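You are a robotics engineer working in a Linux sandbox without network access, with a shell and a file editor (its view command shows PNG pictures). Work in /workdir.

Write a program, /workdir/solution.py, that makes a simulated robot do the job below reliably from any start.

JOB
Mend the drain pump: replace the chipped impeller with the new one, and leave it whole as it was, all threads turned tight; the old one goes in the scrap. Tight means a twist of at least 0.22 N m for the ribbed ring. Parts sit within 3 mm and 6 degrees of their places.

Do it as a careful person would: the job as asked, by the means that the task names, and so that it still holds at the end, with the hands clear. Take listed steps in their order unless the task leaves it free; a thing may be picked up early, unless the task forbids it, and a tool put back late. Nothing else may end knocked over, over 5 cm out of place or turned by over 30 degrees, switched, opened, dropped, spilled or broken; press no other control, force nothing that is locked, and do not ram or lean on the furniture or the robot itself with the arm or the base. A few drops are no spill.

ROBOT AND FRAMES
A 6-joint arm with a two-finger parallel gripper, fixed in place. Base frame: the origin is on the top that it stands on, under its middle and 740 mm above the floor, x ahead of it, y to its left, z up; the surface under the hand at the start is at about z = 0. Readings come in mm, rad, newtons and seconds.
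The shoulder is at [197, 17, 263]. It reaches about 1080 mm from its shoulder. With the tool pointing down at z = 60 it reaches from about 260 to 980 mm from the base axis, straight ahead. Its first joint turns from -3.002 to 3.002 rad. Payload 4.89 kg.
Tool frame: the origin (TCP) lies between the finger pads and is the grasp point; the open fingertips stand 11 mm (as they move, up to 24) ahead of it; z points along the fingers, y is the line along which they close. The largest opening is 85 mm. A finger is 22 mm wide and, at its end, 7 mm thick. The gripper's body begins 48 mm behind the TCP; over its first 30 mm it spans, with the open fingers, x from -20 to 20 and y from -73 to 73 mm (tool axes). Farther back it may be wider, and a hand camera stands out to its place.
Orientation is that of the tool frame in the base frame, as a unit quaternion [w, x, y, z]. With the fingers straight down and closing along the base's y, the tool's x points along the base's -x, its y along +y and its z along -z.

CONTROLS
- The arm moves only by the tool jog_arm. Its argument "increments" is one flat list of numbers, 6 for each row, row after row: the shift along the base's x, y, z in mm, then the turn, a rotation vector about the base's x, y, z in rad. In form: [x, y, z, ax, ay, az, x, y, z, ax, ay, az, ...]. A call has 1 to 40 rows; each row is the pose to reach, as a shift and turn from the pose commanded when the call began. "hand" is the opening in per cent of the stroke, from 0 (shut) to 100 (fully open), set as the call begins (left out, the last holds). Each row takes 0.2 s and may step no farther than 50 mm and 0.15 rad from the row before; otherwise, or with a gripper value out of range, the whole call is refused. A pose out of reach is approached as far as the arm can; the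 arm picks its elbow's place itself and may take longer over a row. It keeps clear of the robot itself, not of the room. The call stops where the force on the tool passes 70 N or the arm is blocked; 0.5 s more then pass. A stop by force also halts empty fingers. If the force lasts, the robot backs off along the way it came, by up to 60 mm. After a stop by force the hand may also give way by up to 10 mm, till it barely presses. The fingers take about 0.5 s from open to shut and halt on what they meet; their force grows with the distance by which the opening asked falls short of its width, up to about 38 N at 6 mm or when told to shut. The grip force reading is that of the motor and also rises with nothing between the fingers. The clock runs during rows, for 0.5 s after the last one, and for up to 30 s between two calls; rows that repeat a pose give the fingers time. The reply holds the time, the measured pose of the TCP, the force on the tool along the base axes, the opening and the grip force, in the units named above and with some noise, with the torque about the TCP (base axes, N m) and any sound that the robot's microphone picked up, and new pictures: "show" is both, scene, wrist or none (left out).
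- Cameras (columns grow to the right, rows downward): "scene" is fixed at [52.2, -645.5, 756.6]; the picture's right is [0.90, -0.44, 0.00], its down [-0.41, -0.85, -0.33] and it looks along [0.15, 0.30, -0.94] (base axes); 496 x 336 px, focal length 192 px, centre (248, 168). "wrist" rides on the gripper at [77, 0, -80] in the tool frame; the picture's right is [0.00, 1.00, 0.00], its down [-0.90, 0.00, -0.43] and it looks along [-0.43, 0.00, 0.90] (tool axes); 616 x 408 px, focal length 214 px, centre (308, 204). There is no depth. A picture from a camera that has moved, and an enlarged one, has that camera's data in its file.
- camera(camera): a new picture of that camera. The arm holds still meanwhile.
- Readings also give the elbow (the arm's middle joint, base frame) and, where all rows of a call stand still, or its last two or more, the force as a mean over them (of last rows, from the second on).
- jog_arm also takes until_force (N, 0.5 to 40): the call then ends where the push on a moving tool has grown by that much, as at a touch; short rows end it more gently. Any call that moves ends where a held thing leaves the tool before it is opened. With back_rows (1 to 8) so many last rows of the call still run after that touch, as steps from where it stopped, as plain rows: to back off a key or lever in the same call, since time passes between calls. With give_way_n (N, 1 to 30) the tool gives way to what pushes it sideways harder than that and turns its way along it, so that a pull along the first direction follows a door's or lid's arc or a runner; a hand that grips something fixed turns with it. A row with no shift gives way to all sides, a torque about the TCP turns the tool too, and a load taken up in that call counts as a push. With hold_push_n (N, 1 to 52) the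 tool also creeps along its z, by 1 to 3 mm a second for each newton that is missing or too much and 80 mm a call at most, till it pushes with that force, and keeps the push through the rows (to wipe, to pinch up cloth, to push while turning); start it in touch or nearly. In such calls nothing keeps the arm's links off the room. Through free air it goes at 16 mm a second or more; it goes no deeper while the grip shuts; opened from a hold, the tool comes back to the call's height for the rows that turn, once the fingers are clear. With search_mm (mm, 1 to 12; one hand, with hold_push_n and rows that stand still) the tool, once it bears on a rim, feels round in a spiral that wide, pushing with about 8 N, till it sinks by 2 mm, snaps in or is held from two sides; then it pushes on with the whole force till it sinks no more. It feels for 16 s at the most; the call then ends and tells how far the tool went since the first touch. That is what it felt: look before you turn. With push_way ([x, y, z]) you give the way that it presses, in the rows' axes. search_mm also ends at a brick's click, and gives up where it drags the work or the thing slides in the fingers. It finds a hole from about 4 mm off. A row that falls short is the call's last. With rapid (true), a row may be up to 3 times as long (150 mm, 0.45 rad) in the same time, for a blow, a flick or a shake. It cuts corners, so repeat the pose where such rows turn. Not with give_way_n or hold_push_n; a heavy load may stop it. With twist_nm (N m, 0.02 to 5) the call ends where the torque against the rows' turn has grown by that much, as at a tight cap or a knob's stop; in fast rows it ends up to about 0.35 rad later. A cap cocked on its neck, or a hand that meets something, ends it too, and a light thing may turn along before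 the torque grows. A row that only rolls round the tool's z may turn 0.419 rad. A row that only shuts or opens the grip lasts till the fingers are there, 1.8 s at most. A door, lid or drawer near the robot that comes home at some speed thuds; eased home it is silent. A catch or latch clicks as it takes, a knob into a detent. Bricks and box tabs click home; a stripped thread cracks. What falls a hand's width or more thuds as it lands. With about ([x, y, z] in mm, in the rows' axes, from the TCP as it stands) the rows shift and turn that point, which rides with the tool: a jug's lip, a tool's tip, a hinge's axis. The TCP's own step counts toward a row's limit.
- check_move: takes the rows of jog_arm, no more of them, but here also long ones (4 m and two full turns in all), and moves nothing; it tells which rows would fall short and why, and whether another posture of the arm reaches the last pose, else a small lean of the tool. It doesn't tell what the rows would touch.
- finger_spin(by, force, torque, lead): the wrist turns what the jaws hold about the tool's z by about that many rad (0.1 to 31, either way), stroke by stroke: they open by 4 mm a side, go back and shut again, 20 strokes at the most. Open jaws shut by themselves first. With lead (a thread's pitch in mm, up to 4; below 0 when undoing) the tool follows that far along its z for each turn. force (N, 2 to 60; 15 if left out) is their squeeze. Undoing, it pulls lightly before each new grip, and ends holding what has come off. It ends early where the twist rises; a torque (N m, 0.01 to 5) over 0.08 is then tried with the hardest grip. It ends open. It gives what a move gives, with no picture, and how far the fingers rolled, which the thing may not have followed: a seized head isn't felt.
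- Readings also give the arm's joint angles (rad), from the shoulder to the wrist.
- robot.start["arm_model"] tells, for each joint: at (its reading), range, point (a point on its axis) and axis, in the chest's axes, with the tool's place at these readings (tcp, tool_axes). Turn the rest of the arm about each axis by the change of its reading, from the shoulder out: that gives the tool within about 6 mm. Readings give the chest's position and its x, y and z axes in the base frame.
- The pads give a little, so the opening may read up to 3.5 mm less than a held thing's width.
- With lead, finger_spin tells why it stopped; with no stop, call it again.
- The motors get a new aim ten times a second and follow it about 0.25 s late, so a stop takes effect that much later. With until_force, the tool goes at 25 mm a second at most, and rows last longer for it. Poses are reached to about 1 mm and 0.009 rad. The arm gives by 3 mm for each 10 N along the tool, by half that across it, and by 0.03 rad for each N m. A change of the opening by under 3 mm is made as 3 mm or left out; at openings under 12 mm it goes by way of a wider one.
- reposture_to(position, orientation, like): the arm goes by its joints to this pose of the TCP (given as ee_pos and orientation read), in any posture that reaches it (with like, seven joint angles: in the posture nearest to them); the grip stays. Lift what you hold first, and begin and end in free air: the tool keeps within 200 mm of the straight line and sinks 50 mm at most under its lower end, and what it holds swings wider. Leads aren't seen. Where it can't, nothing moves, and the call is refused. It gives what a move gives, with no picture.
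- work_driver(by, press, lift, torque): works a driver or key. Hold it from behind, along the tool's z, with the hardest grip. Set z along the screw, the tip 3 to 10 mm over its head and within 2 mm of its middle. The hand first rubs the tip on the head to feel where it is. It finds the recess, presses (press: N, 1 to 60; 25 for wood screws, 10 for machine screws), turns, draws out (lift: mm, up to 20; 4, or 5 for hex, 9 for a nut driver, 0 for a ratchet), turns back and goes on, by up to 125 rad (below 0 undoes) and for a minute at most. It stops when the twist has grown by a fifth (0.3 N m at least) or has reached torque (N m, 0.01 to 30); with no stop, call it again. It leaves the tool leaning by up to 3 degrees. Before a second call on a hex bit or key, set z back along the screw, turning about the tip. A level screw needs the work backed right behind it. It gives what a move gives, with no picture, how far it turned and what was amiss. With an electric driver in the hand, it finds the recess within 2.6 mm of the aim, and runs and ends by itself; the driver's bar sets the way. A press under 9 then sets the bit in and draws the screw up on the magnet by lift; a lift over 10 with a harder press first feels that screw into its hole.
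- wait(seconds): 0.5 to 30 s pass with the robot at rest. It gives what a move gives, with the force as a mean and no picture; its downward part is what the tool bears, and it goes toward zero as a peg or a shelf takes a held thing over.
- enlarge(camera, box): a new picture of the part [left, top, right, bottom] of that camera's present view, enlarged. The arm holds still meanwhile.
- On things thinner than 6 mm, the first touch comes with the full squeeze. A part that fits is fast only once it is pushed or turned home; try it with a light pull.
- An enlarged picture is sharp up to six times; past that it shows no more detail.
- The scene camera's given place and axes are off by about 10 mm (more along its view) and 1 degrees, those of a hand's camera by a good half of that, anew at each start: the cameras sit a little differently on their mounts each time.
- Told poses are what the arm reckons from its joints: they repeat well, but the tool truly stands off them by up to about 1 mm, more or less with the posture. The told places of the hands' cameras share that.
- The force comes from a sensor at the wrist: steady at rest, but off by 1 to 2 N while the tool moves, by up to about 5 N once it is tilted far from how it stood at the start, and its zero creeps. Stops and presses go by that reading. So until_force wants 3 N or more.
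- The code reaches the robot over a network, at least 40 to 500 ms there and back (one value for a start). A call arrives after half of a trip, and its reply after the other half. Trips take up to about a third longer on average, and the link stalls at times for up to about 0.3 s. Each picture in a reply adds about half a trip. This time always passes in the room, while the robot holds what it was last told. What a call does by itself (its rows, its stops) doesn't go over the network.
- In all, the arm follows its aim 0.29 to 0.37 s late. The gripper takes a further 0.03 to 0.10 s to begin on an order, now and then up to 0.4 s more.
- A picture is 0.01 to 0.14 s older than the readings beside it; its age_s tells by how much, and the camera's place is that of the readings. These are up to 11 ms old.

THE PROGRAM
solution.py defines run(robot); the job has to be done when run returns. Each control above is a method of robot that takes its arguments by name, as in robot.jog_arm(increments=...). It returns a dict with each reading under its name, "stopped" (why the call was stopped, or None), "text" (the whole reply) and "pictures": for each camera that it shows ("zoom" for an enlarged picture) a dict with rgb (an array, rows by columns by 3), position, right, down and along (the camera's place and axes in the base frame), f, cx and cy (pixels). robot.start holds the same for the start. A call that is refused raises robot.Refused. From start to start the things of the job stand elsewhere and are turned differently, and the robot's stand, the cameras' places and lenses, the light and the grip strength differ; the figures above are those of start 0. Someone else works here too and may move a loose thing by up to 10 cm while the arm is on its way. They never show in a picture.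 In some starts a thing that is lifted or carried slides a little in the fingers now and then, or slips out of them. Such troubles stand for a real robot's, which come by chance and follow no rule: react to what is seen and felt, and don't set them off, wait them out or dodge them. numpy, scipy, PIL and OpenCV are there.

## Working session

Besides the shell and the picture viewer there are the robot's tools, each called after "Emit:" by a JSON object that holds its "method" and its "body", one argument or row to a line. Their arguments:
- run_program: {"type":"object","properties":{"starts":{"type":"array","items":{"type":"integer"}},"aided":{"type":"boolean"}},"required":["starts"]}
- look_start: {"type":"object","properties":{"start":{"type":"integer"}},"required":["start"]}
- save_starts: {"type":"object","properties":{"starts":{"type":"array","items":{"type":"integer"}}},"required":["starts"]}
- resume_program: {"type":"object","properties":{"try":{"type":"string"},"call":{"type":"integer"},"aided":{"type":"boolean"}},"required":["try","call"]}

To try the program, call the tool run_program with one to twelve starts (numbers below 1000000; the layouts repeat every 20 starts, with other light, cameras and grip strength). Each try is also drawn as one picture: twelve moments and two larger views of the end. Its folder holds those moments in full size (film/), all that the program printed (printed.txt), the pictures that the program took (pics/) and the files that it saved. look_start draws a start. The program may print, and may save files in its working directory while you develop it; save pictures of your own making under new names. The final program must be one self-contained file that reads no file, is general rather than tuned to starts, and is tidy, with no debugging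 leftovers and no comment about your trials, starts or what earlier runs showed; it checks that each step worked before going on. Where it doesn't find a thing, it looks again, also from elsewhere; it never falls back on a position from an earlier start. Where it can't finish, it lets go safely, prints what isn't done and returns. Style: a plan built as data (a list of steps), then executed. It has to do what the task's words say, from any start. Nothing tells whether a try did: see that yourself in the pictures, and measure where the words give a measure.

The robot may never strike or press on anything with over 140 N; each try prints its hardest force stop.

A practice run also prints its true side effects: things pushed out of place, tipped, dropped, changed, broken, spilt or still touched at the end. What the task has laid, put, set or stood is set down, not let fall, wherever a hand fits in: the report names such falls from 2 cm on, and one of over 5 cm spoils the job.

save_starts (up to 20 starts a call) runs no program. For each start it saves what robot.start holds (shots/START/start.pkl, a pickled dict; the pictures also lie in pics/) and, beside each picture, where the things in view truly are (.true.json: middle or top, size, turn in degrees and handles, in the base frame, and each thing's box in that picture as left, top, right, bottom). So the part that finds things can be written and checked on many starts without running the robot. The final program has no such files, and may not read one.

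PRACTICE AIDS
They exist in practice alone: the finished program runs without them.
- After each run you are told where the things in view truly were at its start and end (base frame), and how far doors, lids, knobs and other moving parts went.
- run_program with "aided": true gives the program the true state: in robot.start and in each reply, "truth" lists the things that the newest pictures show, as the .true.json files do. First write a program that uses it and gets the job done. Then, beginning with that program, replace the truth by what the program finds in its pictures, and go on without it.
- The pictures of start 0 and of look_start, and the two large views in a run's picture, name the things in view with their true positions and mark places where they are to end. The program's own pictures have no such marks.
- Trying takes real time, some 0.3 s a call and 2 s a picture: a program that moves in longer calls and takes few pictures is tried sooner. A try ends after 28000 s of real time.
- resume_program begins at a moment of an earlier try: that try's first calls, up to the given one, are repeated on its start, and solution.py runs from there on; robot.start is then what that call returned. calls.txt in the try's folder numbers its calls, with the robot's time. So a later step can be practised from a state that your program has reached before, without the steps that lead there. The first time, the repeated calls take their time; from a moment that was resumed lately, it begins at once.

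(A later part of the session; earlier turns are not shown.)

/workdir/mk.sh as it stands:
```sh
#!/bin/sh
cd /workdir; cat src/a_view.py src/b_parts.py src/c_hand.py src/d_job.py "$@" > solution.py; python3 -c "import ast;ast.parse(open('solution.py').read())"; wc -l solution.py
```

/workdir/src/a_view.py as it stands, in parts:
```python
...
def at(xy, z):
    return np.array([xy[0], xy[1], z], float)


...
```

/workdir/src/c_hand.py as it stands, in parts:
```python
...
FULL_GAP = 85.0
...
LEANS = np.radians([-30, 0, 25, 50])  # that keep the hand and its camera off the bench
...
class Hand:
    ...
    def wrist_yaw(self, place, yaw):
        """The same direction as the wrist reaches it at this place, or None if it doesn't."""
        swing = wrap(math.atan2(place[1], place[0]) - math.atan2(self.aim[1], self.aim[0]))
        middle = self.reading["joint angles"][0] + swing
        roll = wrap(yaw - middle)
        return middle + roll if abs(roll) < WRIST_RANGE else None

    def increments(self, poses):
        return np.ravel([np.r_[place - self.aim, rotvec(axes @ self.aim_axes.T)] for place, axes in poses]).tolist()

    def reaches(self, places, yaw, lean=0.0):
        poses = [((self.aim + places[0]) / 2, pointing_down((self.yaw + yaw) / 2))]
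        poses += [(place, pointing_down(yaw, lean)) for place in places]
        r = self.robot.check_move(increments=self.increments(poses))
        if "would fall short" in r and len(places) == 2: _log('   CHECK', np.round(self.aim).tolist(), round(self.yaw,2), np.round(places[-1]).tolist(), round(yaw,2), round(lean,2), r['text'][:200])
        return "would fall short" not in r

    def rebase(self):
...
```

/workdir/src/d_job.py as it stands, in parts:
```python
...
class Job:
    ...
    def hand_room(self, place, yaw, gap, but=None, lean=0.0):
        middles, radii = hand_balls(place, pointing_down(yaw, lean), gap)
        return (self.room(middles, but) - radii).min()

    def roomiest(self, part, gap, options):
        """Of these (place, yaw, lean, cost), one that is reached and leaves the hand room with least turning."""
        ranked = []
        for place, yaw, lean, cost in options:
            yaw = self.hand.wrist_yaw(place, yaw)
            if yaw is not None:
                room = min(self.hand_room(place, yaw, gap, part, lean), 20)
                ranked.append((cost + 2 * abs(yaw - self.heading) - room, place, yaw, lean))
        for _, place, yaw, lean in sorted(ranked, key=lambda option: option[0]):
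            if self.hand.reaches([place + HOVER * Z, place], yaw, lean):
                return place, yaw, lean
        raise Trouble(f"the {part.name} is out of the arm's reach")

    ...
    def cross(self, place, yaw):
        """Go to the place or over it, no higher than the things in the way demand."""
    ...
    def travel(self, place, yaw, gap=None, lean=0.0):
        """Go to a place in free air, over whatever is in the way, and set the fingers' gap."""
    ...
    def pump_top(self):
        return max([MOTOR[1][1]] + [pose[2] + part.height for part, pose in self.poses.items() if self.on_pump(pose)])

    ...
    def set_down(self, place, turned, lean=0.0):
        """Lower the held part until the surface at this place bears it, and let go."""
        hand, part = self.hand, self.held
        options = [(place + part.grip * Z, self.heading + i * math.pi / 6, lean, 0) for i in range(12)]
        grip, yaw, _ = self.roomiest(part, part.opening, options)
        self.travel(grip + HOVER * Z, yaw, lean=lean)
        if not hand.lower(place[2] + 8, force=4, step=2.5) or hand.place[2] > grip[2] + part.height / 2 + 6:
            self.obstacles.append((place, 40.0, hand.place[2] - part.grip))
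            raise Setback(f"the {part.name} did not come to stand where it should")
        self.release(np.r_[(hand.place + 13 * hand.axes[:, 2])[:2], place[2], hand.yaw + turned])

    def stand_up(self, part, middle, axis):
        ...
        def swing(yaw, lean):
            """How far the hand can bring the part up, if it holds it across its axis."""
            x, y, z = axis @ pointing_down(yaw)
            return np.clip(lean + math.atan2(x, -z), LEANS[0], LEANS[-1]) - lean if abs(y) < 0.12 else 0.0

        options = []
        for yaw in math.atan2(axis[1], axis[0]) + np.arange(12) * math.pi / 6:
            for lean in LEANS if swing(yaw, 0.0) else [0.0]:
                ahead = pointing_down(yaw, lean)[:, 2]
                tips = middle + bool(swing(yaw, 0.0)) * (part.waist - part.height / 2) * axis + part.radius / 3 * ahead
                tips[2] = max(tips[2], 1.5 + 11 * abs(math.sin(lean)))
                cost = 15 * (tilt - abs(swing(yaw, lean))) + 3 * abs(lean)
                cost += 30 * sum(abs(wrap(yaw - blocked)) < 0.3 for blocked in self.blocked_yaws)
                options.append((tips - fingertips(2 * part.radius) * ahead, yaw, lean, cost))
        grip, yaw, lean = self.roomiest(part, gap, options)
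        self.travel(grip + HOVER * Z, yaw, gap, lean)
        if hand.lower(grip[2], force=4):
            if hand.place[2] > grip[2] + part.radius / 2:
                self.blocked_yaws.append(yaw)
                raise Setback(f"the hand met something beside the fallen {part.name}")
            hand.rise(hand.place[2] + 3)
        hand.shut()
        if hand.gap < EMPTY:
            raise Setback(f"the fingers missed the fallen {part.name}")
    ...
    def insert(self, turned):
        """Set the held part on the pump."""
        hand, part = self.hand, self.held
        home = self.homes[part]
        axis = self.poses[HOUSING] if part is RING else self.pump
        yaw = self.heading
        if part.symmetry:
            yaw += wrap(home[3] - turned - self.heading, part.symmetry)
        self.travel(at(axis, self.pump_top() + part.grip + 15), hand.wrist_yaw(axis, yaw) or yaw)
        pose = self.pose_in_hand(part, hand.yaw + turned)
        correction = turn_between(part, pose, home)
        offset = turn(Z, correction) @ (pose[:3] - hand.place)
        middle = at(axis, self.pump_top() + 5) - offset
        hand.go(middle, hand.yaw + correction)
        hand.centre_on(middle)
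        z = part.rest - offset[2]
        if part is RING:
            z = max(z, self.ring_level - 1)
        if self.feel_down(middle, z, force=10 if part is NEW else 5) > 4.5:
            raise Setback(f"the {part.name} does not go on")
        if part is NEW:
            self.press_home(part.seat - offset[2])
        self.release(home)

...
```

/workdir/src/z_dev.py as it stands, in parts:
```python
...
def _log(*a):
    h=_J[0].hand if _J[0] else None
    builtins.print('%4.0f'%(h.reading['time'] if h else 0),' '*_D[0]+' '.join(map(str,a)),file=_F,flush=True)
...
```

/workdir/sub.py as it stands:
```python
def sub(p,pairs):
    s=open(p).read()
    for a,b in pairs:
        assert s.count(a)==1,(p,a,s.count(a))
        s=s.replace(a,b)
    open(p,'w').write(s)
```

```bash
cd /workdir; cat src/b_parts.py; cat src/y_drop.py; cat src/z_dev.py; cat rec.sh; cat sub.py; ls runs | tail -20
```

```text
# ---------------------------------------------------------------- the parts
# A pose is (x, y, z, yaw) of the middle of a part's underside. An edge is a list of
# (point, tangent, side) in the part's frame; it shows only to a camera on that side.

def rim(radius, z, x=0.0, near_half=False):
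    """A level circle, of which all shows or only the half that is nearer to the camera."""
    outward = circle(16 + int(1.5 * radius))
    side = outward if near_half else np.tile(Z, (len(outward), 1))
    return np.stack([[x, 0, z] + radius * outward, np.cross(Z, outward), side], 1)


def vanes(z):
    """The long upper edges of an impeller's four vanes."""
    one = np.array([[[r, y, z], X, Z] for r in np.linspace(8.5, 15, 6) for y in (-1.3, 1.3)])
    return np.concatenate([one @ turn(Z, i * math.pi / 2).T for i in range(4)])


def cylinder(radius, bottom, top, x=0.0):
    return np.concatenate([[x, 0, z] + radius * circle(20) for z in (bottom, top)])


@dataclass(frozen=True, eq=False)
class Part:
    name: str
    colour: str
    edges: np.ndarray
    solids: list  # the corners of each convex piece
    radius: float
    height: float
    symmetry: float  # the turn after which it looks the same; 0 if it is round
    width: float  # between the shut fingers
    opening: float  # of the fingers that go round it
    grip: float  # the TCP's height over its underside
    waist: float  # the point of its axis by which it is taken when it has fallen over
    seat: float  # its underside's height in the finished pump
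    rest: float  # the height to which it sinks on the pump under a light push
    bore: tuple = ()  # the circles that narrow the hole through it


def impeller(name, colour, vane_top):
    blade = np.array([[x, y, z] for x in (-15.7, 15.7) for y in (-1.3, 1.3) for z in (0, vane_top)])
    return Part(name, colour,
                edges=np.concatenate([rim(6.9, 24), rim(3.2, 24), rim(15.8, 1, near_half=True), vanes(vane_top)]),
                solids=[cylinder(16, 0, 2), cylinder(7, 0, 24), blade, blade[:, [1, 0, 2]]],
                radius=16, height=24, symmetry=math.pi / 2, width=14, opening=35, grip=37.8, waist=6,
                seat=84, rest=96)


OLD = impeller("chipped impeller", "orange", vane_top=8.5)
NEW = impeller("new impeller", "pale", vane_top=12.5)
HOUSING = Part("housing", "pale",
               edges=np.concatenate([rim(7.9, 66, 5), rim(10, 66, 5), rim(4.4, 56, -13.2), rim(6.4, 56, -13.2),
                                     rim(21, 36, near_half=True), rim(24.5, 2, near_half=True)]),
               solids=[cylinder(24.5, 0, 3), cylinder(21, 0, 36), cylinder(10, 36, 66, 5),
                       cylinder(6.4, 36, 56, -13.2)],
               radius=24.5, height=66, symmetry=2 * math.pi, width=42, opening=70, grip=41, waist=22,
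               seat=78, rest=78)
RING = Part("ring", "red",
            edges=np.concatenate([rim(21.5, 20), rim(28.3, 20), rim(28.3, 0, near_half=True)]),
            solids=[cylinder(28.5, 0, 20)],
            bore=(cylinder(21.5, 20, 20), cylinder(21.5, 17, 17), cylinder(25, 0, 0)),
            radius=29, height=20, symmetry=0, width=57, opening=78, grip=30, waist=10, seat=66, rest=72)
RING_ROUND_HOUSING = np.concatenate([rim(radius, z, near_half=True)
                                     for radius, z in [(21.5, 20), (28.3, 20), (28.3, 0)]])
RING_MOUTH = rim(25, 20)  # shows only if the ring lies upside down
TRAY_WIDTH, TRAY_RIM, TRAY_FLOOR = 100.0, 24.0, 4.0


def turn_between(part, pose, goal):
    """The smallest turn about the vertical that makes the part stand as in the goal."""
    return wrap(goal[3] - pose[3], part.symmetry) if part.symmetry else 0.0


def edge_scores(view, edges, poses, blur):
    """How well the picture shows the edges at each pose, from 0 to 1; blur is in mm."""
    strength = view.edge_strength(max(0.8, round(blur * view.f / view.depth(poses[0, :3]), 1)))
    scores = []
    for batch in np.array_split(poses, 1 + len(poses) // 1000):
        turns = Rotation.from_rotvec(batch[:, 3:] * Z).as_matrix().transpose(0, 2, 1)
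        points, tangents, sides = (edges[:, i] @ turns for i in range(3))
        points += batch[:, None, :3]
        u, v = np.moveaxis(view.project(points + 0.1 * tangents) - view.project(points), -1, 0)
        uu, uv, vv = np.moveaxis(view.sample(strength, points), -1, 0)
        across = np.sqrt(np.abs(uu * v * v - 2 * uv * u * v + vv * u * u) / (u * u + v * v + 1e-12))
        along = np.sqrt(np.abs(uu + vv - across ** 2))
        step = np.maximum(across - along, 0)
        sight = view.origin - points
        shows = np.clip(5 * (sight * sides).sum(-1) / np.linalg.norm(sight, axis=-1), 0, 1)
        scores.append((shows * step / (step + 0.03)).sum(1) / (shows.sum(1) + 1e-6))
    return np.concatenate(scores)


def fit_pose(view, edges, guess, spread):
    """(score, pose) of the best match within the spread round the guess."""
    steps = np.array([1.0, 1.0, 1.5, 0.08])
    ranges = [step * np.arange(-(half // step), half // step + 1) for half, step in zip(spread, steps)]
    poses = guess + np.stack(np.meshgrid(*ranges, indexing="ij"), -1)
    scores = edge_scores(view, edges, poses.reshape(-1, 4), 0.55).reshape(poses.shape[:-1])
    peaks = scores == ndimage.maximum_filter(scores, 3)
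    moves = np.diag(steps)[np.array(spread) > 0]
    simplex = 0.4 * np.vstack([np.zeros(len(moves)), np.eye(len(moves))])
    fits = []
    for pose in poses[peaks][np.argsort(-scores[peaks])[:4]]:
        for blur in (0.4, 0.2):
            best = minimize(lambda m: -edge_scores(view, edges, (pose + m @ moves)[None], blur)[0],
                            simplex[0], method="Nelder-Mead",
                            options={"initial_simplex": simplex, "xatol": 0.02, "fatol": 1e-3})
            pose = pose + best.x @ moves
        fits.append((-best.fun, pose))
    return max(fits, key=lambda fit: fit[0])


def match(view, part, edges, guess, spread):
    """The part's pose near the guess, or None if the view doesn't show its edges and colour there."""
    score, pose = fit_pose(view, edges, guess, spread)
    if part is RING and edge_scores(view, RING_MOUTH, pose[None], 0.3)[0] > 0.4:
        return None
    points = pose[:3] + edges[:, 0] @ turn(Z, pose[3]).T
    coloured = view.sample(grown(view.masks[part.colour], 3).astype(np.uint8), points[None])
    return pose if score > 0.35 and coloured.mean() > 0.25 else None


def lies_in_tray(view, tray):
    """Whether something of an impeller's size, and duller than the tray, lies in it."""
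    grid = Grid(at(tray, TRAY_RIM / 2), TRAY_WIDTH, 1.0)
    orange = ndimage.binary_fill_holes(view.sample(view.masks["orange"].astype(np.uint8), grid.points))
    inside = grown(~grown(~orange, 22), 17)
    if not inside.any():
        return False
    _, sat, val = hsv(view.sample(view.rgb, grid.points))
    dull = (sat < 0.95 * np.median(sat[inside])) & (sat * val < 0.72 * np.median((sat * val)[inside]))
    return bool(blobs(inside & dull, 200))


class Outline:
    """What one view shows of a part's colour round a point, laid out on the level of that point."""

    def __init__(self, view, part, middle):
        self.part, self.eye = part, view.origin
        self.grid = Grid(middle, 2.2 * max(part.radius, part.height / 2), part.radius / 28)
        self.colour, bench = (view.sample(view.masks[name].astype(np.float32), self.grid.points)
                              for name in (part.colour, "bench"))
        if not part.bore:
            self.colour = np.maximum(self.colour, ndimage.binary_fill_holes(self.colour > 0.5))
        self.evidence = cv2.GaussianBlur(1.4 * self.colour - 0.6 * np.minimum(bench, 1 - self.colour) - 0.4, (0, 0), 1)

    def cover(self, middle, axes):
        """The cells that the part would cover if it lay there with these axes."""
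        def filled(corners):
            rays = middle + (corners - self.part.height / 2 * Z) @ axes.T - self.eye
            first = self.grid.points[0, 0] - self.eye
            cells = (rays * first[2] / rays[:, 2:] - first)[:, 1::-1] / self.grid.cell
            blank = np.zeros(self.colour.shape, np.uint8)
            return cv2.fillConvexPoly(blank, cv2.convexHull(np.int32(16 * cells)), 1, shift=4) > 0

        cover = np.any([filled(solid) for solid in self.part.solids], 0)
        return cover & ~np.all([filled(ring) for ring in self.part.bore], 0) if self.part.bore else cover

    def overlap(self, middle, axes):
        cover = self.cover(middle, axes)
        return self.colour[cover].sum() / max(cover.sum() + self.colour[grown(cover, 15) & ~cover].sum(), 1)


def spot_near(views, part, near, reach):
    """The point, within reach of the bench at this place, where all views show a spot of the part's colour and size."""
    steps = np.linspace(-0.4, 0.4, 21)
    points = near + reach * np.stack(np.meshgrid(steps, steps, np.linspace(0.05, 1, 30)), -1).reshape(-1, 30, 3)
    votes = 1.0
    for view in views:
        mask = ndimage.binary_fill_holes(view.masks[part.colour]).astype(np.float32)
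        size = part.radius * view.f / view.depth(near)
        spots = cv2.GaussianBlur(mask, (0, 0), 0.8 * size) - cv2.GaussianBlur(mask, (0, 0), 1.6 * size)
        votes = votes * np.maximum(view.sample(spots, points), 0.01)
    return points.reshape(-1, 3)[np.argmax(votes)]


def fit_outline(views, part, centre):
    """(overlap, middle, axes) of a part that lies any way up, from its outline in several views."""
    outlines = [Outline(view, part, centre) for view in views]

    def placed(move, axes):
        return centre + move[:3], Rotation.from_rotvec(move[3:] / part.radius).as_matrix() @ axes

    def misfit(move, axes):
        lie = placed(move, axes)
        return -sum(outline.evidence[outline.cover(*lie)].sum() for outline in outlines)

    def refined(move, axes, reach, tries):
        simplex = move + reach * np.vstack([np.zeros(6), np.eye(6)])
        fit = minimize(misfit, move, (axes,), "Nelder-Mead", options={"initial_simplex": simplex, "maxfev": tries})
        return fit.fun, fit.x, axes

    fits = [refined(np.zeros(6), axes, 6, 80) for axes in Rotation.create_group("I").as_matrix()]
    for kept in (8, 3):
        fits = [refined(move, axes, 3, 300) for _, move, axes in sorted(fits, key=lambda fit: fit[0])[:kept]]
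    lie = placed(*min(fits, key=lambda fit: fit[0])[1:])
    return np.median([outline.overlap(*lie) for outline in outlines]), *lie


# dev: let go of the carried part at random moments, to exercise the recovery
_S=dict(rng=None,job=None,count=None,drops={})
_take=Job.take
def _take2(self,part):
    if _S['rng'] is None: _S['rng']=np.random.default_rng(int(abs(self.hand.lens['position'][0]*1000+self.hand.lens['rgb'].sum()))+7); _S['job']=self
    key=(part.name,self.on_pump(self.poses[part])); n=_S['drops'].get(key,0)
    _S['count']=None; _S['key']=key
    if n<1: _S['count']=int(_S['rng'].integers(16,36) if key[1] else _S['rng'].integers(3,18))
    return _take(self,part)
Job.take=_take2
_rr=Hand.run_rows
def _rr2(self,poses,**o):
    j=_S['job']
    if j is not None and j.held is not None and _S['count'] is not None and not o and self.aim[2]>20 and np.linalg.norm(poses[-1][0]-self.aim)>8:
        k=_S['count']
        if k<len(poses):
            _S['count']=None; _S['drops'][_S['key']]=_S['drops'].get(_S['key'],0)+1
            if k: _rr(self,poses[:k])
            _rr(self,poses[k:k+3],hand=min(100,100*(self.gap+14)/85)); w=self.place; _rr(self,[(self.aim+50*Z,self.aim_axes)]*3); _rr(self,[(self.aim,self.aim_axes)]*3,hand=0)
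            raise Setback('DROP %s at %s'%(j.held.name,np.round(w).tolist()))
        _S['count']-=len(poses)
    if j is not None and j.held is None: _S['count']=_S['count'] if 'hand' in o or True else None
    return _rr(self,poses,**o)
Hand.run_rows=_rr2
_su=Job.stand_up
def _su2(self,*a):
    _S['count']=None; return _su(self,*a)
Job.stand_up=_su2


import builtins, pickle, functools
_F=open('dev.txt','w'); _D=[0]; _J=[None]; _BAD=[]
def _fmt(a):
    if isinstance(a,Part): return a.name
    if isinstance(a,np.ndarray): return str(np.round(a,2).tolist()) if a.size<8 else '..'
    if isinstance(a,(float,np.floating)): return '%.2f'%a
    if isinstance(a,list) and len(a)>5: return '..'
    if isinstance(a,(tuple,list)): return '('+','.join(map(_fmt,a))+')'
    if isinstance(a,View): return 'view'
    return str(a)[:110]
def _log(*a):
    h=_J[0].hand if _J[0] else None
    builtins.print('%4.0f'%(h.reading['time'] if h else 0),' '*_D[0]+' '.join(map(str,a)),file=_F,flush=True)
def print(*a): _log('PRINT',*a); builtins.print(*a)
def _trace(owner,name,state=False):
    f=getattr(owner,name)
    @functools.wraps(f)
    def g(self,*a,**k):
        if owner is Job: _J[0]=self
        _D[0]+=1
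        try: r=f(self,*a,**k)
        except Exception as e:
            _D[0]-=1; _log(name,_fmt(a),'RAISES',repr(e)[:150]); raise
        _D[0]-=1; h=self.hand if owner is Job else self
        _log(name,_fmt(a),_fmt(tuple(k.values())) if k else '','->',_fmt(r),*(['| tcp',_fmt(h.place),'yaw %.2f'%h.yaw,'gap',h.gap,'Fz',h.push,'Tz',h.twist] if state else []))
        return r
    setattr(owner,name,g)
for n in 'search examine roomiest is_scrapped locate pose_in_hand find_tray free_spot let_go straighten find_pump'.split(): _trace(Job,n)
for n in 'grasp take stand_up set_down feel_down press_home bears_twist'.split(): _trace(Job,n,True)
for n in 'spin stir roll'.split(): _trace(Hand,n,True)
_fp=fit_pose
def fit_pose(view,edges,guess,spread):
    r=_fp(view,edges,guess,spread); _BAD.append((view.picture,_J[0].hand.mount_error,view.tint,edges,guess,spread,r)); return r
_m=match
def match(view,part,edges,guess,spread):
    r=_m(view,part,edges,guess,spread); s,pose=_BAD[-1][-1]
    col=view.sample(grown(view.masks[part.colour],3).astype(np.uint8),(pose[:3]+edges[:,0]@turn(Z,pose[3]).T)[None]).mean()
    _log('  match',*(['mouth %.2f'%edge_scores(view,RING_MOUTH,pose[None],0.3)[0]] if part is RING else []),len(_BAD)-1,part.name,'score %.2f colour %.2f'%(s,col),_fmt(pose),'' if r is not None else 'NONE'); return r
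_OUT=[]
_fo=fit_outline
def fit_outline(views,part,near):
    r=_fo(views,part,near); _OUT.append(([(v.picture,_J[0].hand.mount_error,v.tint) for v in views],part.name,near,r))
    _log('  outline',len(_OUT)-1,part.name,'overlap %.2f'%r[0],_fmt(r[1]),'tilt %.0f'%np.degrees(np.arccos(r[2][2,2])),'towards %.0f'%np.degrees(math.atan2(r[2][1,2],r[2][0,2]))); return r
_lt=lies_in_tray
def lies_in_tray(view,tray):
    grid = Grid(at(tray, TRAY_RIM / 2), TRAY_WIDTH, 1.0)
    orange = ndimage.binary_fill_holes(view.sample(view.masks["orange"].astype(np.uint8), grid.points))
    inside = grown(~grown(~orange, 22), 17); _,sat,val = hsv(view.sample(view.rgb, grid.points)); m=np.median(sat[inside]); c=sat*val/np.median((sat*val)[inside])
    _log('  tray sat %.2f inside %d'%(m,inside.sum()),[max([0]+[int(b.sum()) for b in blobs(inside&(sat<0.95*m)&(c<f),1)]) for f in (0.5,0.6,0.72,0.8,0.9)]); return _lt(view,tray)
PLAN=[(w,getattr(Job,s.__name__),p) for w,s,p in PLAN]
_co=carry_out
def carry_out(job,skill,parts):
    _J[0]=job; _log('=====',skill.__name__,_fmt(parts)); return _co(job,skill,parts)
_run=run; CHECK=0
def run(robot):
    if CHECK: builtins.print(repr(robot.check_move(increments=[0,0,0,0,0,0,-300,300,-300,0,0,0,0,0,0,0,0,0]))[:900])
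    try: _run(robot)
    finally:
        j=_J[0]; pickle.dump(dict(fits=_BAD,outlines=_OUT,space=None if j.space is None else (j.space.corner,j.space.distances.astype(np.float16))),open('log.pkl','wb'))
#!/bin/sh
for d in "$@"; do echo "## $d"; grep -h -A1 "PRINT\|outline\|stand_up\|tray sat\|examine" $d/dev.txt | grep "PRINT\|outline\|roomiest\|tray sat\|stand_up" | grep -v "Not done" | sed 's/| tcp.*//; s/  */ /g' | cut -c1-130; done
def sub(p,pairs):
    s=open(p).read()
    for a,b in pairs:
        assert s.count(a)==1,(p,a,s.count(a))
        s=s.replace(a,b)
    open(p,'w').write(s)
024_start112
024_start113
025_start110
025_start111
025_start112
026_start112
027_start114
027_start115
027_start116
027_start117
027_start118
027_start119
027_start120
027_start121
028_start114
028_start115
028_start116
028_start117
028_start122
028_start123
```

```bash
cd /workdir; ./rec.sh runs/028_start123 runs/028_start122 | cut -c1-150 | head -80; grep -h "CHECK" runs/028_start122/dev.txt runs/028_start117/dev.txt | cut -c1-260 | head -12; grep -h "find_pump\|free_spot" runs/028_start123/dev.txt | head; cat runs/028_start123/printed.txt | tail -8
```

```text
## runs/028_start123
 150 PRINT Setback: DROP ring at [281.0, -341.0, 190.0]
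 189 PRINT Setback: DROP housing at [315.0, -649.0, 101.0]
 243 tray sat 0.67 inside 12442 [324, 536, 695, 711, 739]
 260 PRINT Setback: DROP new impeller at [149.0, -556.0, 161.0]
 324 PRINT Setback: stopped in row 3: the held thing left the tool; the commanded pose is now the measured one
 340 outline 0 housing overlap 0.97 [312.67, -804.0, 20.75] tilt 97 towards -51
 374 stand_up (housing,[312.67, -804.0, 20.75],[0.62, -0.77, -0.12]) -> [320.59, -645.52, 0.0, 0.53] 
 391 outline 1 housing overlap 0.97 [339.06, -644.27, 21.02] tilt 97 towards 31
 391 roomiest (housing,85.00,..) -> ([325.59, -652.5, 32.73],-2.59,0.44)
 427 stand_up (housing,[339.06, -644.27, 21.02],[0.85, 0.52, -0.12]) -> [314.37, -638.79, 0.0, -1.57] 
 449 outline 2 housing overlap 0.96 [311.62, -622.16, 21.88] tilt 97 towards 88
 449 roomiest (housing,85.00,..) -> ([311.33, -633.06, 34.8],-1.60,0.00)
 482 stand_up (housing,[311.62, -622.16, 21.88],[0.03, 0.99, -0.13]) -> [314.52, -638.75, 0.0, -1.57] 
 504 outline 3 housing overlap 0.94 [317.97, -586.76, 21.67] tilt 97 towards 88
 504 roomiest (housing,85.00,..) -> ([317.52, -602.54, 33.45],-1.60,0.44)
 538 stand_up (housing,[317.97, -586.76, 21.67],[0.03, 0.99, -0.12]) -> [314.66, -638.29, 0.0, -1.57] 
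 560 outline 4 housing overlap 0.97 [309.83, -620.46, 21.33] tilt 103 towards 89
 560 roomiest (housing,85.00,..) -> ([309.62, -631.18, 35.29],-1.59,0.00)
 592 stand_up (housing,[309.83, -620.46, 21.33],[0.02, 0.97, -0.22]) -> [314.97, -638.96, 0.0, -1.56] 
 615 outline 5 housing overlap 0.97 [335.38, -598.28, 21.18] tilt 98 towards 95
 615 roomiest (housing,85.00,..) -> ([336.86, -613.98, 33.07],-1.48,0.44)
 649 stand_up (housing,[335.38, -598.28, 21.18],[-0.09, 0.99, -0.13]) -> [314.78, -639.18, 0.0, -1.57] 
 655 PRINT Could not put the housing back: the housing does not come to stand
## runs/028_start122
 166 PRINT Setback: DROP ring at [205.0, -550.0, 168.0]
 266 PRINT Setback: DROP housing at [205.0, -551.0, 159.0]
 346 PRINT Setback: DROP chipped impeller at [257.0, -830.0, 153.0]
 352 tray sat 0.51 inside 12208 [0, 0, 0, 9, 62]
 364 outline 0 chipped impeller overlap 0.87 [348.18, -937.12, 13.19] tilt 110 towards -19
 364 stand_up (chipped impeller,[348.18, -937.12, 13.19],[0.89, -0.31, -0.35]) RAISES Trouble("the chipped impeller is out of the 
 364 PRINT Could not pull the chipped impeller off and put it in the scrap: the chipped impeller is out of the arm's reach
 364        CHECK [298.0, -827.0, 348.0] -0.01 [355.0, -939.0, 26.0] -0.33 0.87 would fall short: row 1, 2, 3 (row 1: joint 3 at its end (1 is at the shoulder); short by 97.0 mm and 0.105 rad; no clear posture reaches the last pose from here)
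 364        CHECK [298.0, -827.0, 348.0] -0.01 [350.0, -938.0, 31.0] -0.33 0.44 would fall short: row 1, 2, 3 (row 1: joint 3 at its end (1 is at the shoulder); short by 95.0 mm and 0.105 rad; no clear posture reaches the last pose from here)
 364        CHECK [298.0, -827.0, 348.0] -0.01 [351.0, -938.0, 30.0] -3.47 -0.52 would fall short: row 1, 2, 3 (row 1: joint 3 at its end (1 is at the shoulder); short by 92.0 mm and 1.117 rad; no clear posture reaches the last pose from here)
 364        CHECK [298.0, -827.0, 348.0] -0.01 [343.0, -935.0, 32.0] -0.33 0.0 would fall short: row 1, 2, 3 (row 1: joint 3 at its end (1 is at the shoulder); short by 82.0 mm and 0.087 rad; no clear posture reaches the last pose from here)
 364        CHECK [298.0, -827.0, 348.0] -0.01 [343.0, -935.0, 32.0] -3.47 0.0 would fall short: row 1, 2, 3 (row 1: joint 3 at its end (1 is at the shoulder); short by 86.0 mm and 1.065 rad; no clear posture reaches the last pose from here)
 364        CHECK [298.0, -827.0, 348.0] -0.01 [348.0, -937.0, 30.0] 0.19 0.0 would fall short: row 1, 2, 3 (row 1: joint 3 at its end (1 is at the shoulder); short by 83.0 mm and 0.052 rad; no clear posture reaches the last pose from here)
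 364        CHECK [298.0, -827.0, 348.0] -0.01 [348.0, -937.0, 30.0] 0.71 0.0 would fall short: row 1, 2, 3 (row 1: joint 3 at its end (1 is at the shoulder); short by 83.0 mm and 0.209 rad; no clear posture reaches the last pose from here)
 364        CHECK [298.0, -827.0, 348.0] -0.01 [348.0, -937.0, 30.0] -0.86 0.0 would fall short: row 1, 2, 3 (row 1: joint 3 at its end (1 is at the shoulder); short by 95.0 mm and 0.279 rad; no clear posture reaches the last pose from here)
 364        CHECK [298.0, -827.0, 348.0] -0.01 [336.0, -933.0, 31.0] -3.47 0.44 would fall short: row 1, 2, 3 (row 1: joint 3 at its end (1 is at the shoulder); short by 78.0 mm and 0.977 rad; another posture of the arm reaches the last pose)
 364        CHECK [298.0, -827.0, 348.0] -0.01 [348.0, -937.0, 30.0] 1.24 0.0 would fall short: row 1, 2, 3 (row 1: joint 3 at its end (1 is at the shoulder); short by 86.0 mm and 0.367 rad; no clear posture reaches the last pose from here)
 364        CHECK [298.0, -827.0, 348.0] -0.01 [348.0, -937.0, 30.0] -1.38 0.0 would fall short: row 1, 2, 3 (row 1: joint 3 at its end (1 is at the shoulder); short by 86.0 mm and 0.419 rad; no clear posture reaches the last pose from here)
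 364        CHECK [298.0, -827.0, 348.0] -0.01 [348.0, -937.0, 30.0] -1.9 0.0 would fall short: row 1, 2, 3 (row 1: joint 3 at its end (1 is at the shoulder); short by 92.0 mm and 0.611 rad; no clear posture reaches the last pose from here)
   0 ===== find_pump ()
  25 find_pump ()  -> None
  63 free_spot (ring)  -> [284.98, -318.77, 0.0]
 167 free_spot (housing)  -> [314.98, -648.77, 0.0]
 358    free_spot (housing)  -> [314.98, -648.77, 0.0]
 412    free_spot (housing)  -> [314.98, -648.77, 0.0]
 468    free_spot (housing)  -> [314.98, -648.77, 0.0]
 523    free_spot (housing)  -> [314.98, -648.77, 0.0]
 579    free_spot (housing)  -> [314.98, -648.77, 0.0]
 634    free_spot (housing)  -> [314.98, -648.77, 0.0]
Setback: DROP ring at [281.0, -341.0, 190.0]
Setback: DROP housing at [315.0, -649.0, 101.0]
Setback: DROP new impeller at [149.0, -556.0, 161.0]
Setback: stopped in row 3: the held thing left the tool; the commanded pose is now the measured one
Could not put the housing back: the housing does not come to stand
Not done: put the housing back; put the ring back; turn the ring tight; take the hand away
```

```bash
cd /workdir; cp -r src bak/src_v2; cat > /tmp/e.py <<'E'
import sys; sys.path.insert(0,'/workdir')
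from sub import sub
sub('src/c_hand.py',[('''        r = self.robot.check_move(increments=self.increments(poses))
        if "would fall short" in r and len(places) == 2: _log('   CHECK', np.round(self.aim).tolist(), round(self.yaw,2), np.round(places[-1]).tolist(), round(yaw,2), round(lean,2), r['text'][:200])
        return "would fall short" not in r
''','''        return "would fall short" not in self.robot.check_move(increments=self.increments(poses))
''')])
sub('src/d_job.py',[
('''                room = min(self.hand_room(place, yaw, gap, part, lean), 20)
                ranked.append((cost + 2 * abs(yaw - self.heading) - room, place, yaw, lean))
''','''                cramped = np.interp(self.hand_room(place, yaw, gap, part, lean), [-200, 5, 20], [1000, 15, 0])
                ranked.append((cost + cramped + 2 * abs(yaw - self.heading), place, yaw, lean))
'''),
('''        options = [(place + part.grip * Z, self.heading + i * math.pi / 6, lean, 0) for i in range(12)]
        grip, yaw, _ = self.roomiest(part, part.opening, options)
''','''        grip = place + part.grip * Z
        other_lean = np.clip(-2 * lean, LEANS[0], LEANS[-1])  # to take it up again, should it fall back
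        options = [(grip, yaw, lean, -min(self.hand_room(grip, yaw, FULL_GAP, lean=other_lean), 60) / 2 if lean else 0)
                   for yaw in self.heading + np.arange(12) * math.pi / 6]
        yaw = self.roomiest(part, part.opening, options)[1]
'''),
('''                cost = 15 * (tilt - abs(swing(yaw, lean))) + 3 * abs(lean)
                cost += 30 * sum(''','''                cost = 30 * (tilt - abs(swing(yaw, lean))) + 3 * abs(lean)
                cost += 60 * sum('''),
('''        grip, yaw, lean = self.roomiest(part, gap, options)
''','''        self.cross((at(middle, 0) + self.pump) / 2, self.heading)
        grip, yaw, lean = self.roomiest(part, gap, options)
'''),
('''        self.travel(at(axis, self.pump_top() + part.grip + 15), hand.wrist_yaw(axis, yaw) or yaw)
''','''        reached = hand.wrist_yaw(axis, yaw)
        self.travel(at(axis, self.pump_top() + part.grip + 15), yaw if reached is None else reached)
'''),
])
E
python3 /tmp/e.py && ./mk.sh src/y_drop.py src/z_dev.py
```

```text
1300 solution.py
```

Emit:
{"method": "run_program", "body": {
  "starts": [123,122,117,124,125,126]
}}

```text
start 123: the program ran to its end; ended at 1097 s after 758 calls; force stops 0; side effects: none; picture: runs/029_start123/film.png
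truly, at the start (base frame, mm): new impeller middle [149.0, -558.0, 12.0], turned 122.0 degrees; pump housing middle [255.0, -500.0, 111.0], turned -90.0 degrees; ribbed ring middle [255.0, -500.0, 76.0], turned -90.0 degrees; scrap top [119.0, -666.0, 4.0], turned -165.0 degrees; scrap tray middle [119.0, -666.0, 13.0], turned -165.0 degrees; drain pump leaflet middle [534.0, -632.0, 133.0], turned -69.0 degrees
truly, at the end (base frame, mm): new impeller middle [255.0, -500.0, 96.0], turned -179.0 degrees; pump housing middle [330.0, -646.0, 21.0], turned -11.0 degrees; ribbed ring middle [279.0, -324.0, 10.0], turned 67.0 degrees; chipped impeller middle [129.0, -662.0, 16.0], turned -89.0 degrees; scrap top [119.0, -666.0, 4.0], turned -165.0 degrees; drain pump leaflet middle [534.0, -632.0, 133.0], turned -69.0 degrees; scrap tray middle [119.0, -666.0, 13.0], turned -165.0 degrees
Setback: DROP ring at [278.0, -364.0, 190.0]
Setback: DROP housing at [315.0, -649.0, 101.0]
Setback: DROP new impeller at [150.0, -556.0, 161.0]
Setback: DROP housing at [256.0, -498.0, 165.0]
Setback: the hand met something beside the fallen housing
Setback: the hand met something beside the fallen housing
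Setback: the hand met something beside the fallen housing
Setback: the hand met something beside the fallen housing
Could not put the housing back: the housing does not come to stand
Not done: put the housing back; put the ring back; turn the ring tight; take the hand away

start 122: the program ran to its end; ended at 388 s after 215 calls; force stops 0; side effects: dp worn was dropped, not set down; picture: runs/029_start122/film.png
truly, at the start (base frame, mm): new impeller middle [96.0, -674.0, 12.0], turned -58.0 degrees; pump housing middle [205.0, -550.0, 111.0], turned -90.0 degrees; ribbed ring middle [205.0, -550.0, 76.0], turned -90.0 degrees; scrap top [209.0, -831.0, 4.0], turned -121.0 degrees; drain pump leaflet middle [503.0, -517.0, 133.0], turned -75.0 degrees
truly, at the end (base frame, mm): new impeller middle [96.0, -674.0, 12.0], turned -58.0 degrees; pump housing middle [326.0, -671.0, 33.0], turned -89.0 degrees; ribbed ring middle [205.0, -371.0, 10.0], turned 94.0 degrees; chipped impeller middle [276.0, -798.0, 38.0], turned -89.0 degrees; scrap top [209.0, -831.0, 4.0], turned -121.0 degrees; drain pump leaflet middle [503.0, -517.0, 133.0], turned -75.0 degrees
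Setback: DROP ring at [205.0, -550.0, 167.0]
Setback: DROP housing at [205.0, -550.0, 159.0]
Setback: DROP chipped impeller at [286.0, -829.0, 160.0]
Could not pull the chipped impeller off and put it in the scrap: the chipped impeller is not to be seen
Not done: pull the chipped impeller off and put it in the scrap; push the new impeller on; put the housing back; put the ring back; turn the ring tight; take the hand away

start 117: the program ran to its end; ended at 768 s after 515 calls; force stops 0; side effects: dp worn was dropped, not set down; picture: runs/029_start117/film.png
truly, at the start (base frame, mm): new impeller middle [109.0, -587.0, 12.0], turned 133.0 degrees; pump housing middle [255.0, -500.0, 111.0], turned -90.0 degrees; ribbed ring middle [255.0, -500.0, 76.0], turned -90.0 degrees; scrap top [306.0, -844.0, 4.0], turned -99.0 degrees
truly, at the end (base frame, mm): pump housing middle [254.0, -500.0, 111.0], turned -91.0 degrees; ribbed ring middle [255.0, -500.0, 76.0], turned 88.0 degrees; chipped impeller middle [307.0, -843.0, 16.0], turned 59.0 degrees; scrap top [307.0, -844.0, 4.0], turned -99.0 degrees; drain pump leaflet middle [487.0, -482.0, 133.0], turned -73.0 degrees
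Setback: DROP ring at [255.0, -499.0, 184.0]
Setback: DROP chipped impeller at [306.0, -843.0, 140.0]
Setback: DROP chipped impeller at [276.0, -640.0, 160.0]
Setback: DROP new impeller at [109.0, -586.0, 161.0]
Setback: DROP housing at [255.0, -500.0, 165.0]
The pump is mended.

start 124: the program ran to its end; ended at 825 s after 521 calls; force stops 0; side effects: none; picture: runs/029_start124/film.png
truly, at the start (base frame, mm): new impeller middle [215.0, -543.0, 12.0], turned 112.0 degrees; pump housing middle [305.0, -450.0, 111.0], turned -90.0 degrees; ribbed ring middle [305.0, -450.0, 76.0], turned -90.0 degrees; scrap top [355.0, -724.0, 4.0], turned 14.0 degrees
truly, at the end (base frame, mm): pump housing middle [305.0, -450.0, 111.0], turned -90.0 degrees; ribbed ring middle [305.0, -450.0, 76.0], turned -141.0 degrees; chipped impeller middle [356.0, -724.0, 16.0], turned 10.0 degrees; scrap top [355.0, -724.0, 4.0], turned 14.0 degrees; drain pump leaflet middle [551.0, -381.0, 133.0], turned -72.0 degrees; scrap tray middle [355.0, -724.0, 13.0], turned 14.0 degrees
Setback: DROP ring at [305.0, -301.0, 190.0]
Setback: DROP chipped impeller at [355.0, -724.0, 140.0]
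Setback: DROP chipped impeller at [316.0, -612.0, 160.0]
Setback: DROP new impeller at [214.0, -544.0, 161.0]
Setback: DROP housing at [304.0, -449.0, 154.0]
The pump is mended.

start 125: the program ran to its end; ended at 1017 s after 635 calls; force stops 0; side effects: none; picture: runs/029_start125/film.png
truly, at the start (base frame, mm): new impeller middle [310.0, -581.0, 12.0], turned -139.0 degrees; pump housing middle [255.0, -400.0, 111.0], turned -90.0 degrees; ribbed ring middle [255.0, -400.0, 76.0], turned -90.0 degrees; scrap top [247.0, -761.0, 4.0], turned -97.0 degrees; drain pump leaflet middle [515.0, -481.0, 133.0], turned -71.0 degrees
truly, at the end (base frame, mm): pump housing middle [255.0, -400.0, 111.0], turned -89.0 degrees; ribbed ring middle [255.0, -400.0, 76.0], turned -72.0 degrees; chipped impeller middle [247.0, -762.0, 16.0], turned -83.0 degrees; scrap top [247.0, -761.0, 4.0], turned -97.0 degrees; drain pump leaflet middle [516.0, -481.0, 133.0], turned -71.0 degrees
Setback: DROP ring at [135.0, -520.0, 189.0]
Setback: DROP housing at [322.0, -294.0, 160.0]
Setback: DROP chipped impeller at [300.0, -626.0, 160.0]
Setback: DROP chipped impeller at [313.0, -707.0, 140.0]
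Setback: DROP new impeller at [255.0, -399.0, 120.0]
Setback: DROP housing at [322.0, -293.0, 165.0]
Setback: DROP ring at [136.0, -511.0, 156.0]
The pump is mended.

start 126: the program ran to its end; ended at 205 s after 101 calls; force stops 0; side effects: dp ring on the floor; picture: runs/029_start126/film.png
truly, at the start (base frame, mm): new impeller middle [365.0, -739.0, 12.0], turned 166.0 degrees; pump housing middle [305.0, -600.0, 111.0], turned -90.0 degrees; ribbed ring middle [305.0, -600.0, 76.0], turned -90.0 degrees; scrap top [284.0, -884.0, 4.0], turned -90.0 degrees
truly, at the end (base frame, mm): new impeller middle [365.0, -739.0, 12.0], turned 166.0 degrees; pump housing middle [305.0, -599.0, 111.0], turned -91.0 degrees; drain pump leaflet middle [576.0, -493.0, 133.0], turned -79.0 degrees
Setback: DROP ring at [246.0, -540.0, 190.0]
Could not unscrew the ring and put it aside: the ring is not to be seen
Not done: unscrew the ring and put it aside; lift the housing off and put it aside; pull the chipped impeller off and put it in the scrap; push the new impeller on; put the housing back; put the ring back; turn the ring tight; take the hand away
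```

```bash
cd /workdir; grep -v "match\|locate" runs/029_start123/dev.txt | sed -n '/DROP housing at \[256/,$p' | sed 's/  */ /g' | cut -c1-190 | head -50; ./rec.sh runs/029_start122 | tail
```

```text
 614 PRINT Setback: DROP housing at [256.0, -498.0, 165.0]
 616 let_go () -> None
 634 outline 6 housing overlap 0.94 [324.41, -556.08, 22.09] tilt 98 towards -101
 634 examine (housing,[324.58, -554.31, 0.0]) -> ([324.41, -556.08, 22.09],[-0.2, -0.97, -0.13])
 640 roomiest (housing,85.00,..) -> ([325.42, -551.03, 33.5],1.37,-0.52)
 650 stand_up (housing,[324.41, -556.08, 22.09],[-0.2, -0.97, -0.13]) RAISES Setback('the hand met something beside the fallen housing')
 650 search (housing,[255.8, -498.7, 215.6]) RAISES Setback('the hand met something beside the fallen housing')
 650 PRINT Setback: the hand met something beside the fallen housing
 652 let_go () -> None
 675 outline 7 housing overlap 0.95 [324.47, -556.02, 21.98] tilt 96 towards -102
 675 examine (housing,[322.73, -554.22, 0.0]) -> ([324.47, -556.02, 21.98],[-0.2, -0.97, -0.11])
 680 roomiest (housing,85.00,..) -> ([324.9, -553.95, 30.59],-1.78,0.87)
 691 stand_up (housing,[324.47, -556.02, 21.98],[-0.2, -0.97, -0.11]) RAISES Setback('the hand met something beside the fallen housing')
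 691 search (housing,[255.8, -498.7, 215.6]) RAISES Setback('the hand met something beside the fallen housing')
 691 PRINT Setback: the hand met something beside the fallen housing
 693 let_go () -> None
 716 outline 8 housing overlap 0.95 [324.29, -556.0, 21.79] tilt 96 towards -102
 716 examine (housing,[322.12, -553.21, 0.0]) -> ([324.29, -556.0, 21.79],[-0.21, -0.97, -0.11])
 721 roomiest (housing,85.00,..) -> ([324.73, -553.93, 30.42],-1.78,0.87)
 732 stand_up (housing,[324.29, -556.0, 21.79],[-0.21, -0.97, -0.11]) RAISES Setback('the hand met something beside the fallen housing')
 732 search (housing,[255.8, -498.7, 215.6]) RAISES Setback('the hand met something beside the fallen housing')
 732 PRINT Setback: the hand met something beside the fallen housing
 734 let_go () -> None
 759 outline 9 housing overlap 0.95 [324.51, -555.93, 21.94] tilt 96 towards -102
 759 examine (housing,[321.92, -553.84, 0.0]) -> ([324.51, -555.93, 21.94],[-0.21, -0.97, -0.11])
 765 roomiest (housing,85.00,..) -> ([325.59, -550.87, 33.1],1.36,-0.52)
 774 stand_up (housing,[324.51, -555.93, 21.94],[-0.21, -0.97, -0.11]) RAISES Setback('the hand met something beside the fallen housing')
 774 search (housing,[255.8, -498.7, 215.6]) RAISES Setback('the hand met something beside the fallen housing')
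 774 PRINT Setback: the hand met something beside the fallen housing
 776 let_go () -> None
 799 outline 10 housing overlap 0.96 [324.39, -556.05, 21.65] tilt 97 towards -102
 799 examine (housing,[325.01, -554.34, 0.0]) -> ([324.39, -556.05, 21.65],[-0.2, -0.97, -0.12])
 805 roomiest (housing,85.00,..) -> ([324.39, -556.05, 33.16],-0.20,0.00)
 819 free_spot (housing) -> [315.06, -648.71, 0.0]
 819 roomiest (housing,70,..) -> ([315.06, -648.71, 41.0],0.00,0.00)
 833 set_down ([315.06, -648.71, 0.0],0.00,0.00) -> None | tcp [315.3, -647.8, 94.3] yaw -0.00 gap 80.8 Fz -0.4 Tz -0.01
 833 stand_up (housing,[324.39, -556.05, 21.65],[-0.2, -0.97, -0.12]) -> [315.1, -648.9, 0.0, -0.0] | tcp [315.3, -647.8, 94.3] yaw -0.00 gap 80.8 Fz -0.4 Tz -0.01
 833 search (housing,[255.8, -498.7, 215.6]) -> [315.1, -648.9, 0.0, -0.0]
 833 roomiest (housing,70,..) -> ([315.1, -648.9, 41.0],-0.53,0.00)
 853 outline 11 housing overlap 0.97 [321.0, -643.27, 21.74] tilt 97 towards -92
 853 examine (housing,[320.42, -642.66, 0.0]) -> ([321.0, -643.27, 21.74],[-0.03, -0.99, -0.13])
 859 roomiest (housing,85.00,..) -> ([321.0, -643.27, 33.26],-0.03,0.00)
 873 free_spot (housing) -> [315.06, -648.71, 0.0]
 873 roomiest (housing,70,..) -> ([315.06, -648.71, 41.0],0.00,0.00)
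 886 set_down ([315.06, -648.71, 0.0],0.00,0.00) -> None | tcp [314.8, -648.9, 93.8] yaw 0.00 gap 81.9 Fz -0.5 Tz 0.01
 886 stand_up (housing,[321.0, -643.27, 21.74],[-0.03, -0.99, -0.13]) -> [314.57, -649.15, 0.0, 0.0] | tcp [314.8, -648.9, 93.8] yaw 0.00 gap 81.9 Fz -0.5 Tz 0.01
 886 search (housing,[315.1, -648.9, 0.0, -0.0]) -> [314.57, -649.15, 0.0, 0.0]
 886 roomiest (housing,70,..) -> ([314.57, -649.15, 41.0],-0.52,0.00)
 904 outline 12 housing overlap 0.96 [312.59, -643.61, 21.85] tilt 97 towards -89
 904 examine (housing,[313.41, -643.42, 0.0]) -> ([312.59, -643.61, 21.85],[0.02, -0.99, -0.12])
## runs/029_start122
 163 PRINT Setback: DROP ring at [205.0, -550.0, 167.0]
 255 PRINT Setback: DROP housing at [205.0, -550.0, 159.0]
 330 PRINT Setback: DROP chipped impeller at [286.0, -829.0, 160.0]
 334 tray sat 0.51 inside 12224 [39, 70, 72, 72, 192]
 349 outline 0 chipped impeller overlap 0.00 [205.41, -691.04, 149.13] tilt 53 towards -169
 365 outline 1 chipped impeller overlap 0.53 [256.1, -801.92, 42.48] tilt 165 towards 22
 388 PRINT Could not pull the chipped impeller off and put it in the scrap: the chipped impeller is not to be seen
```

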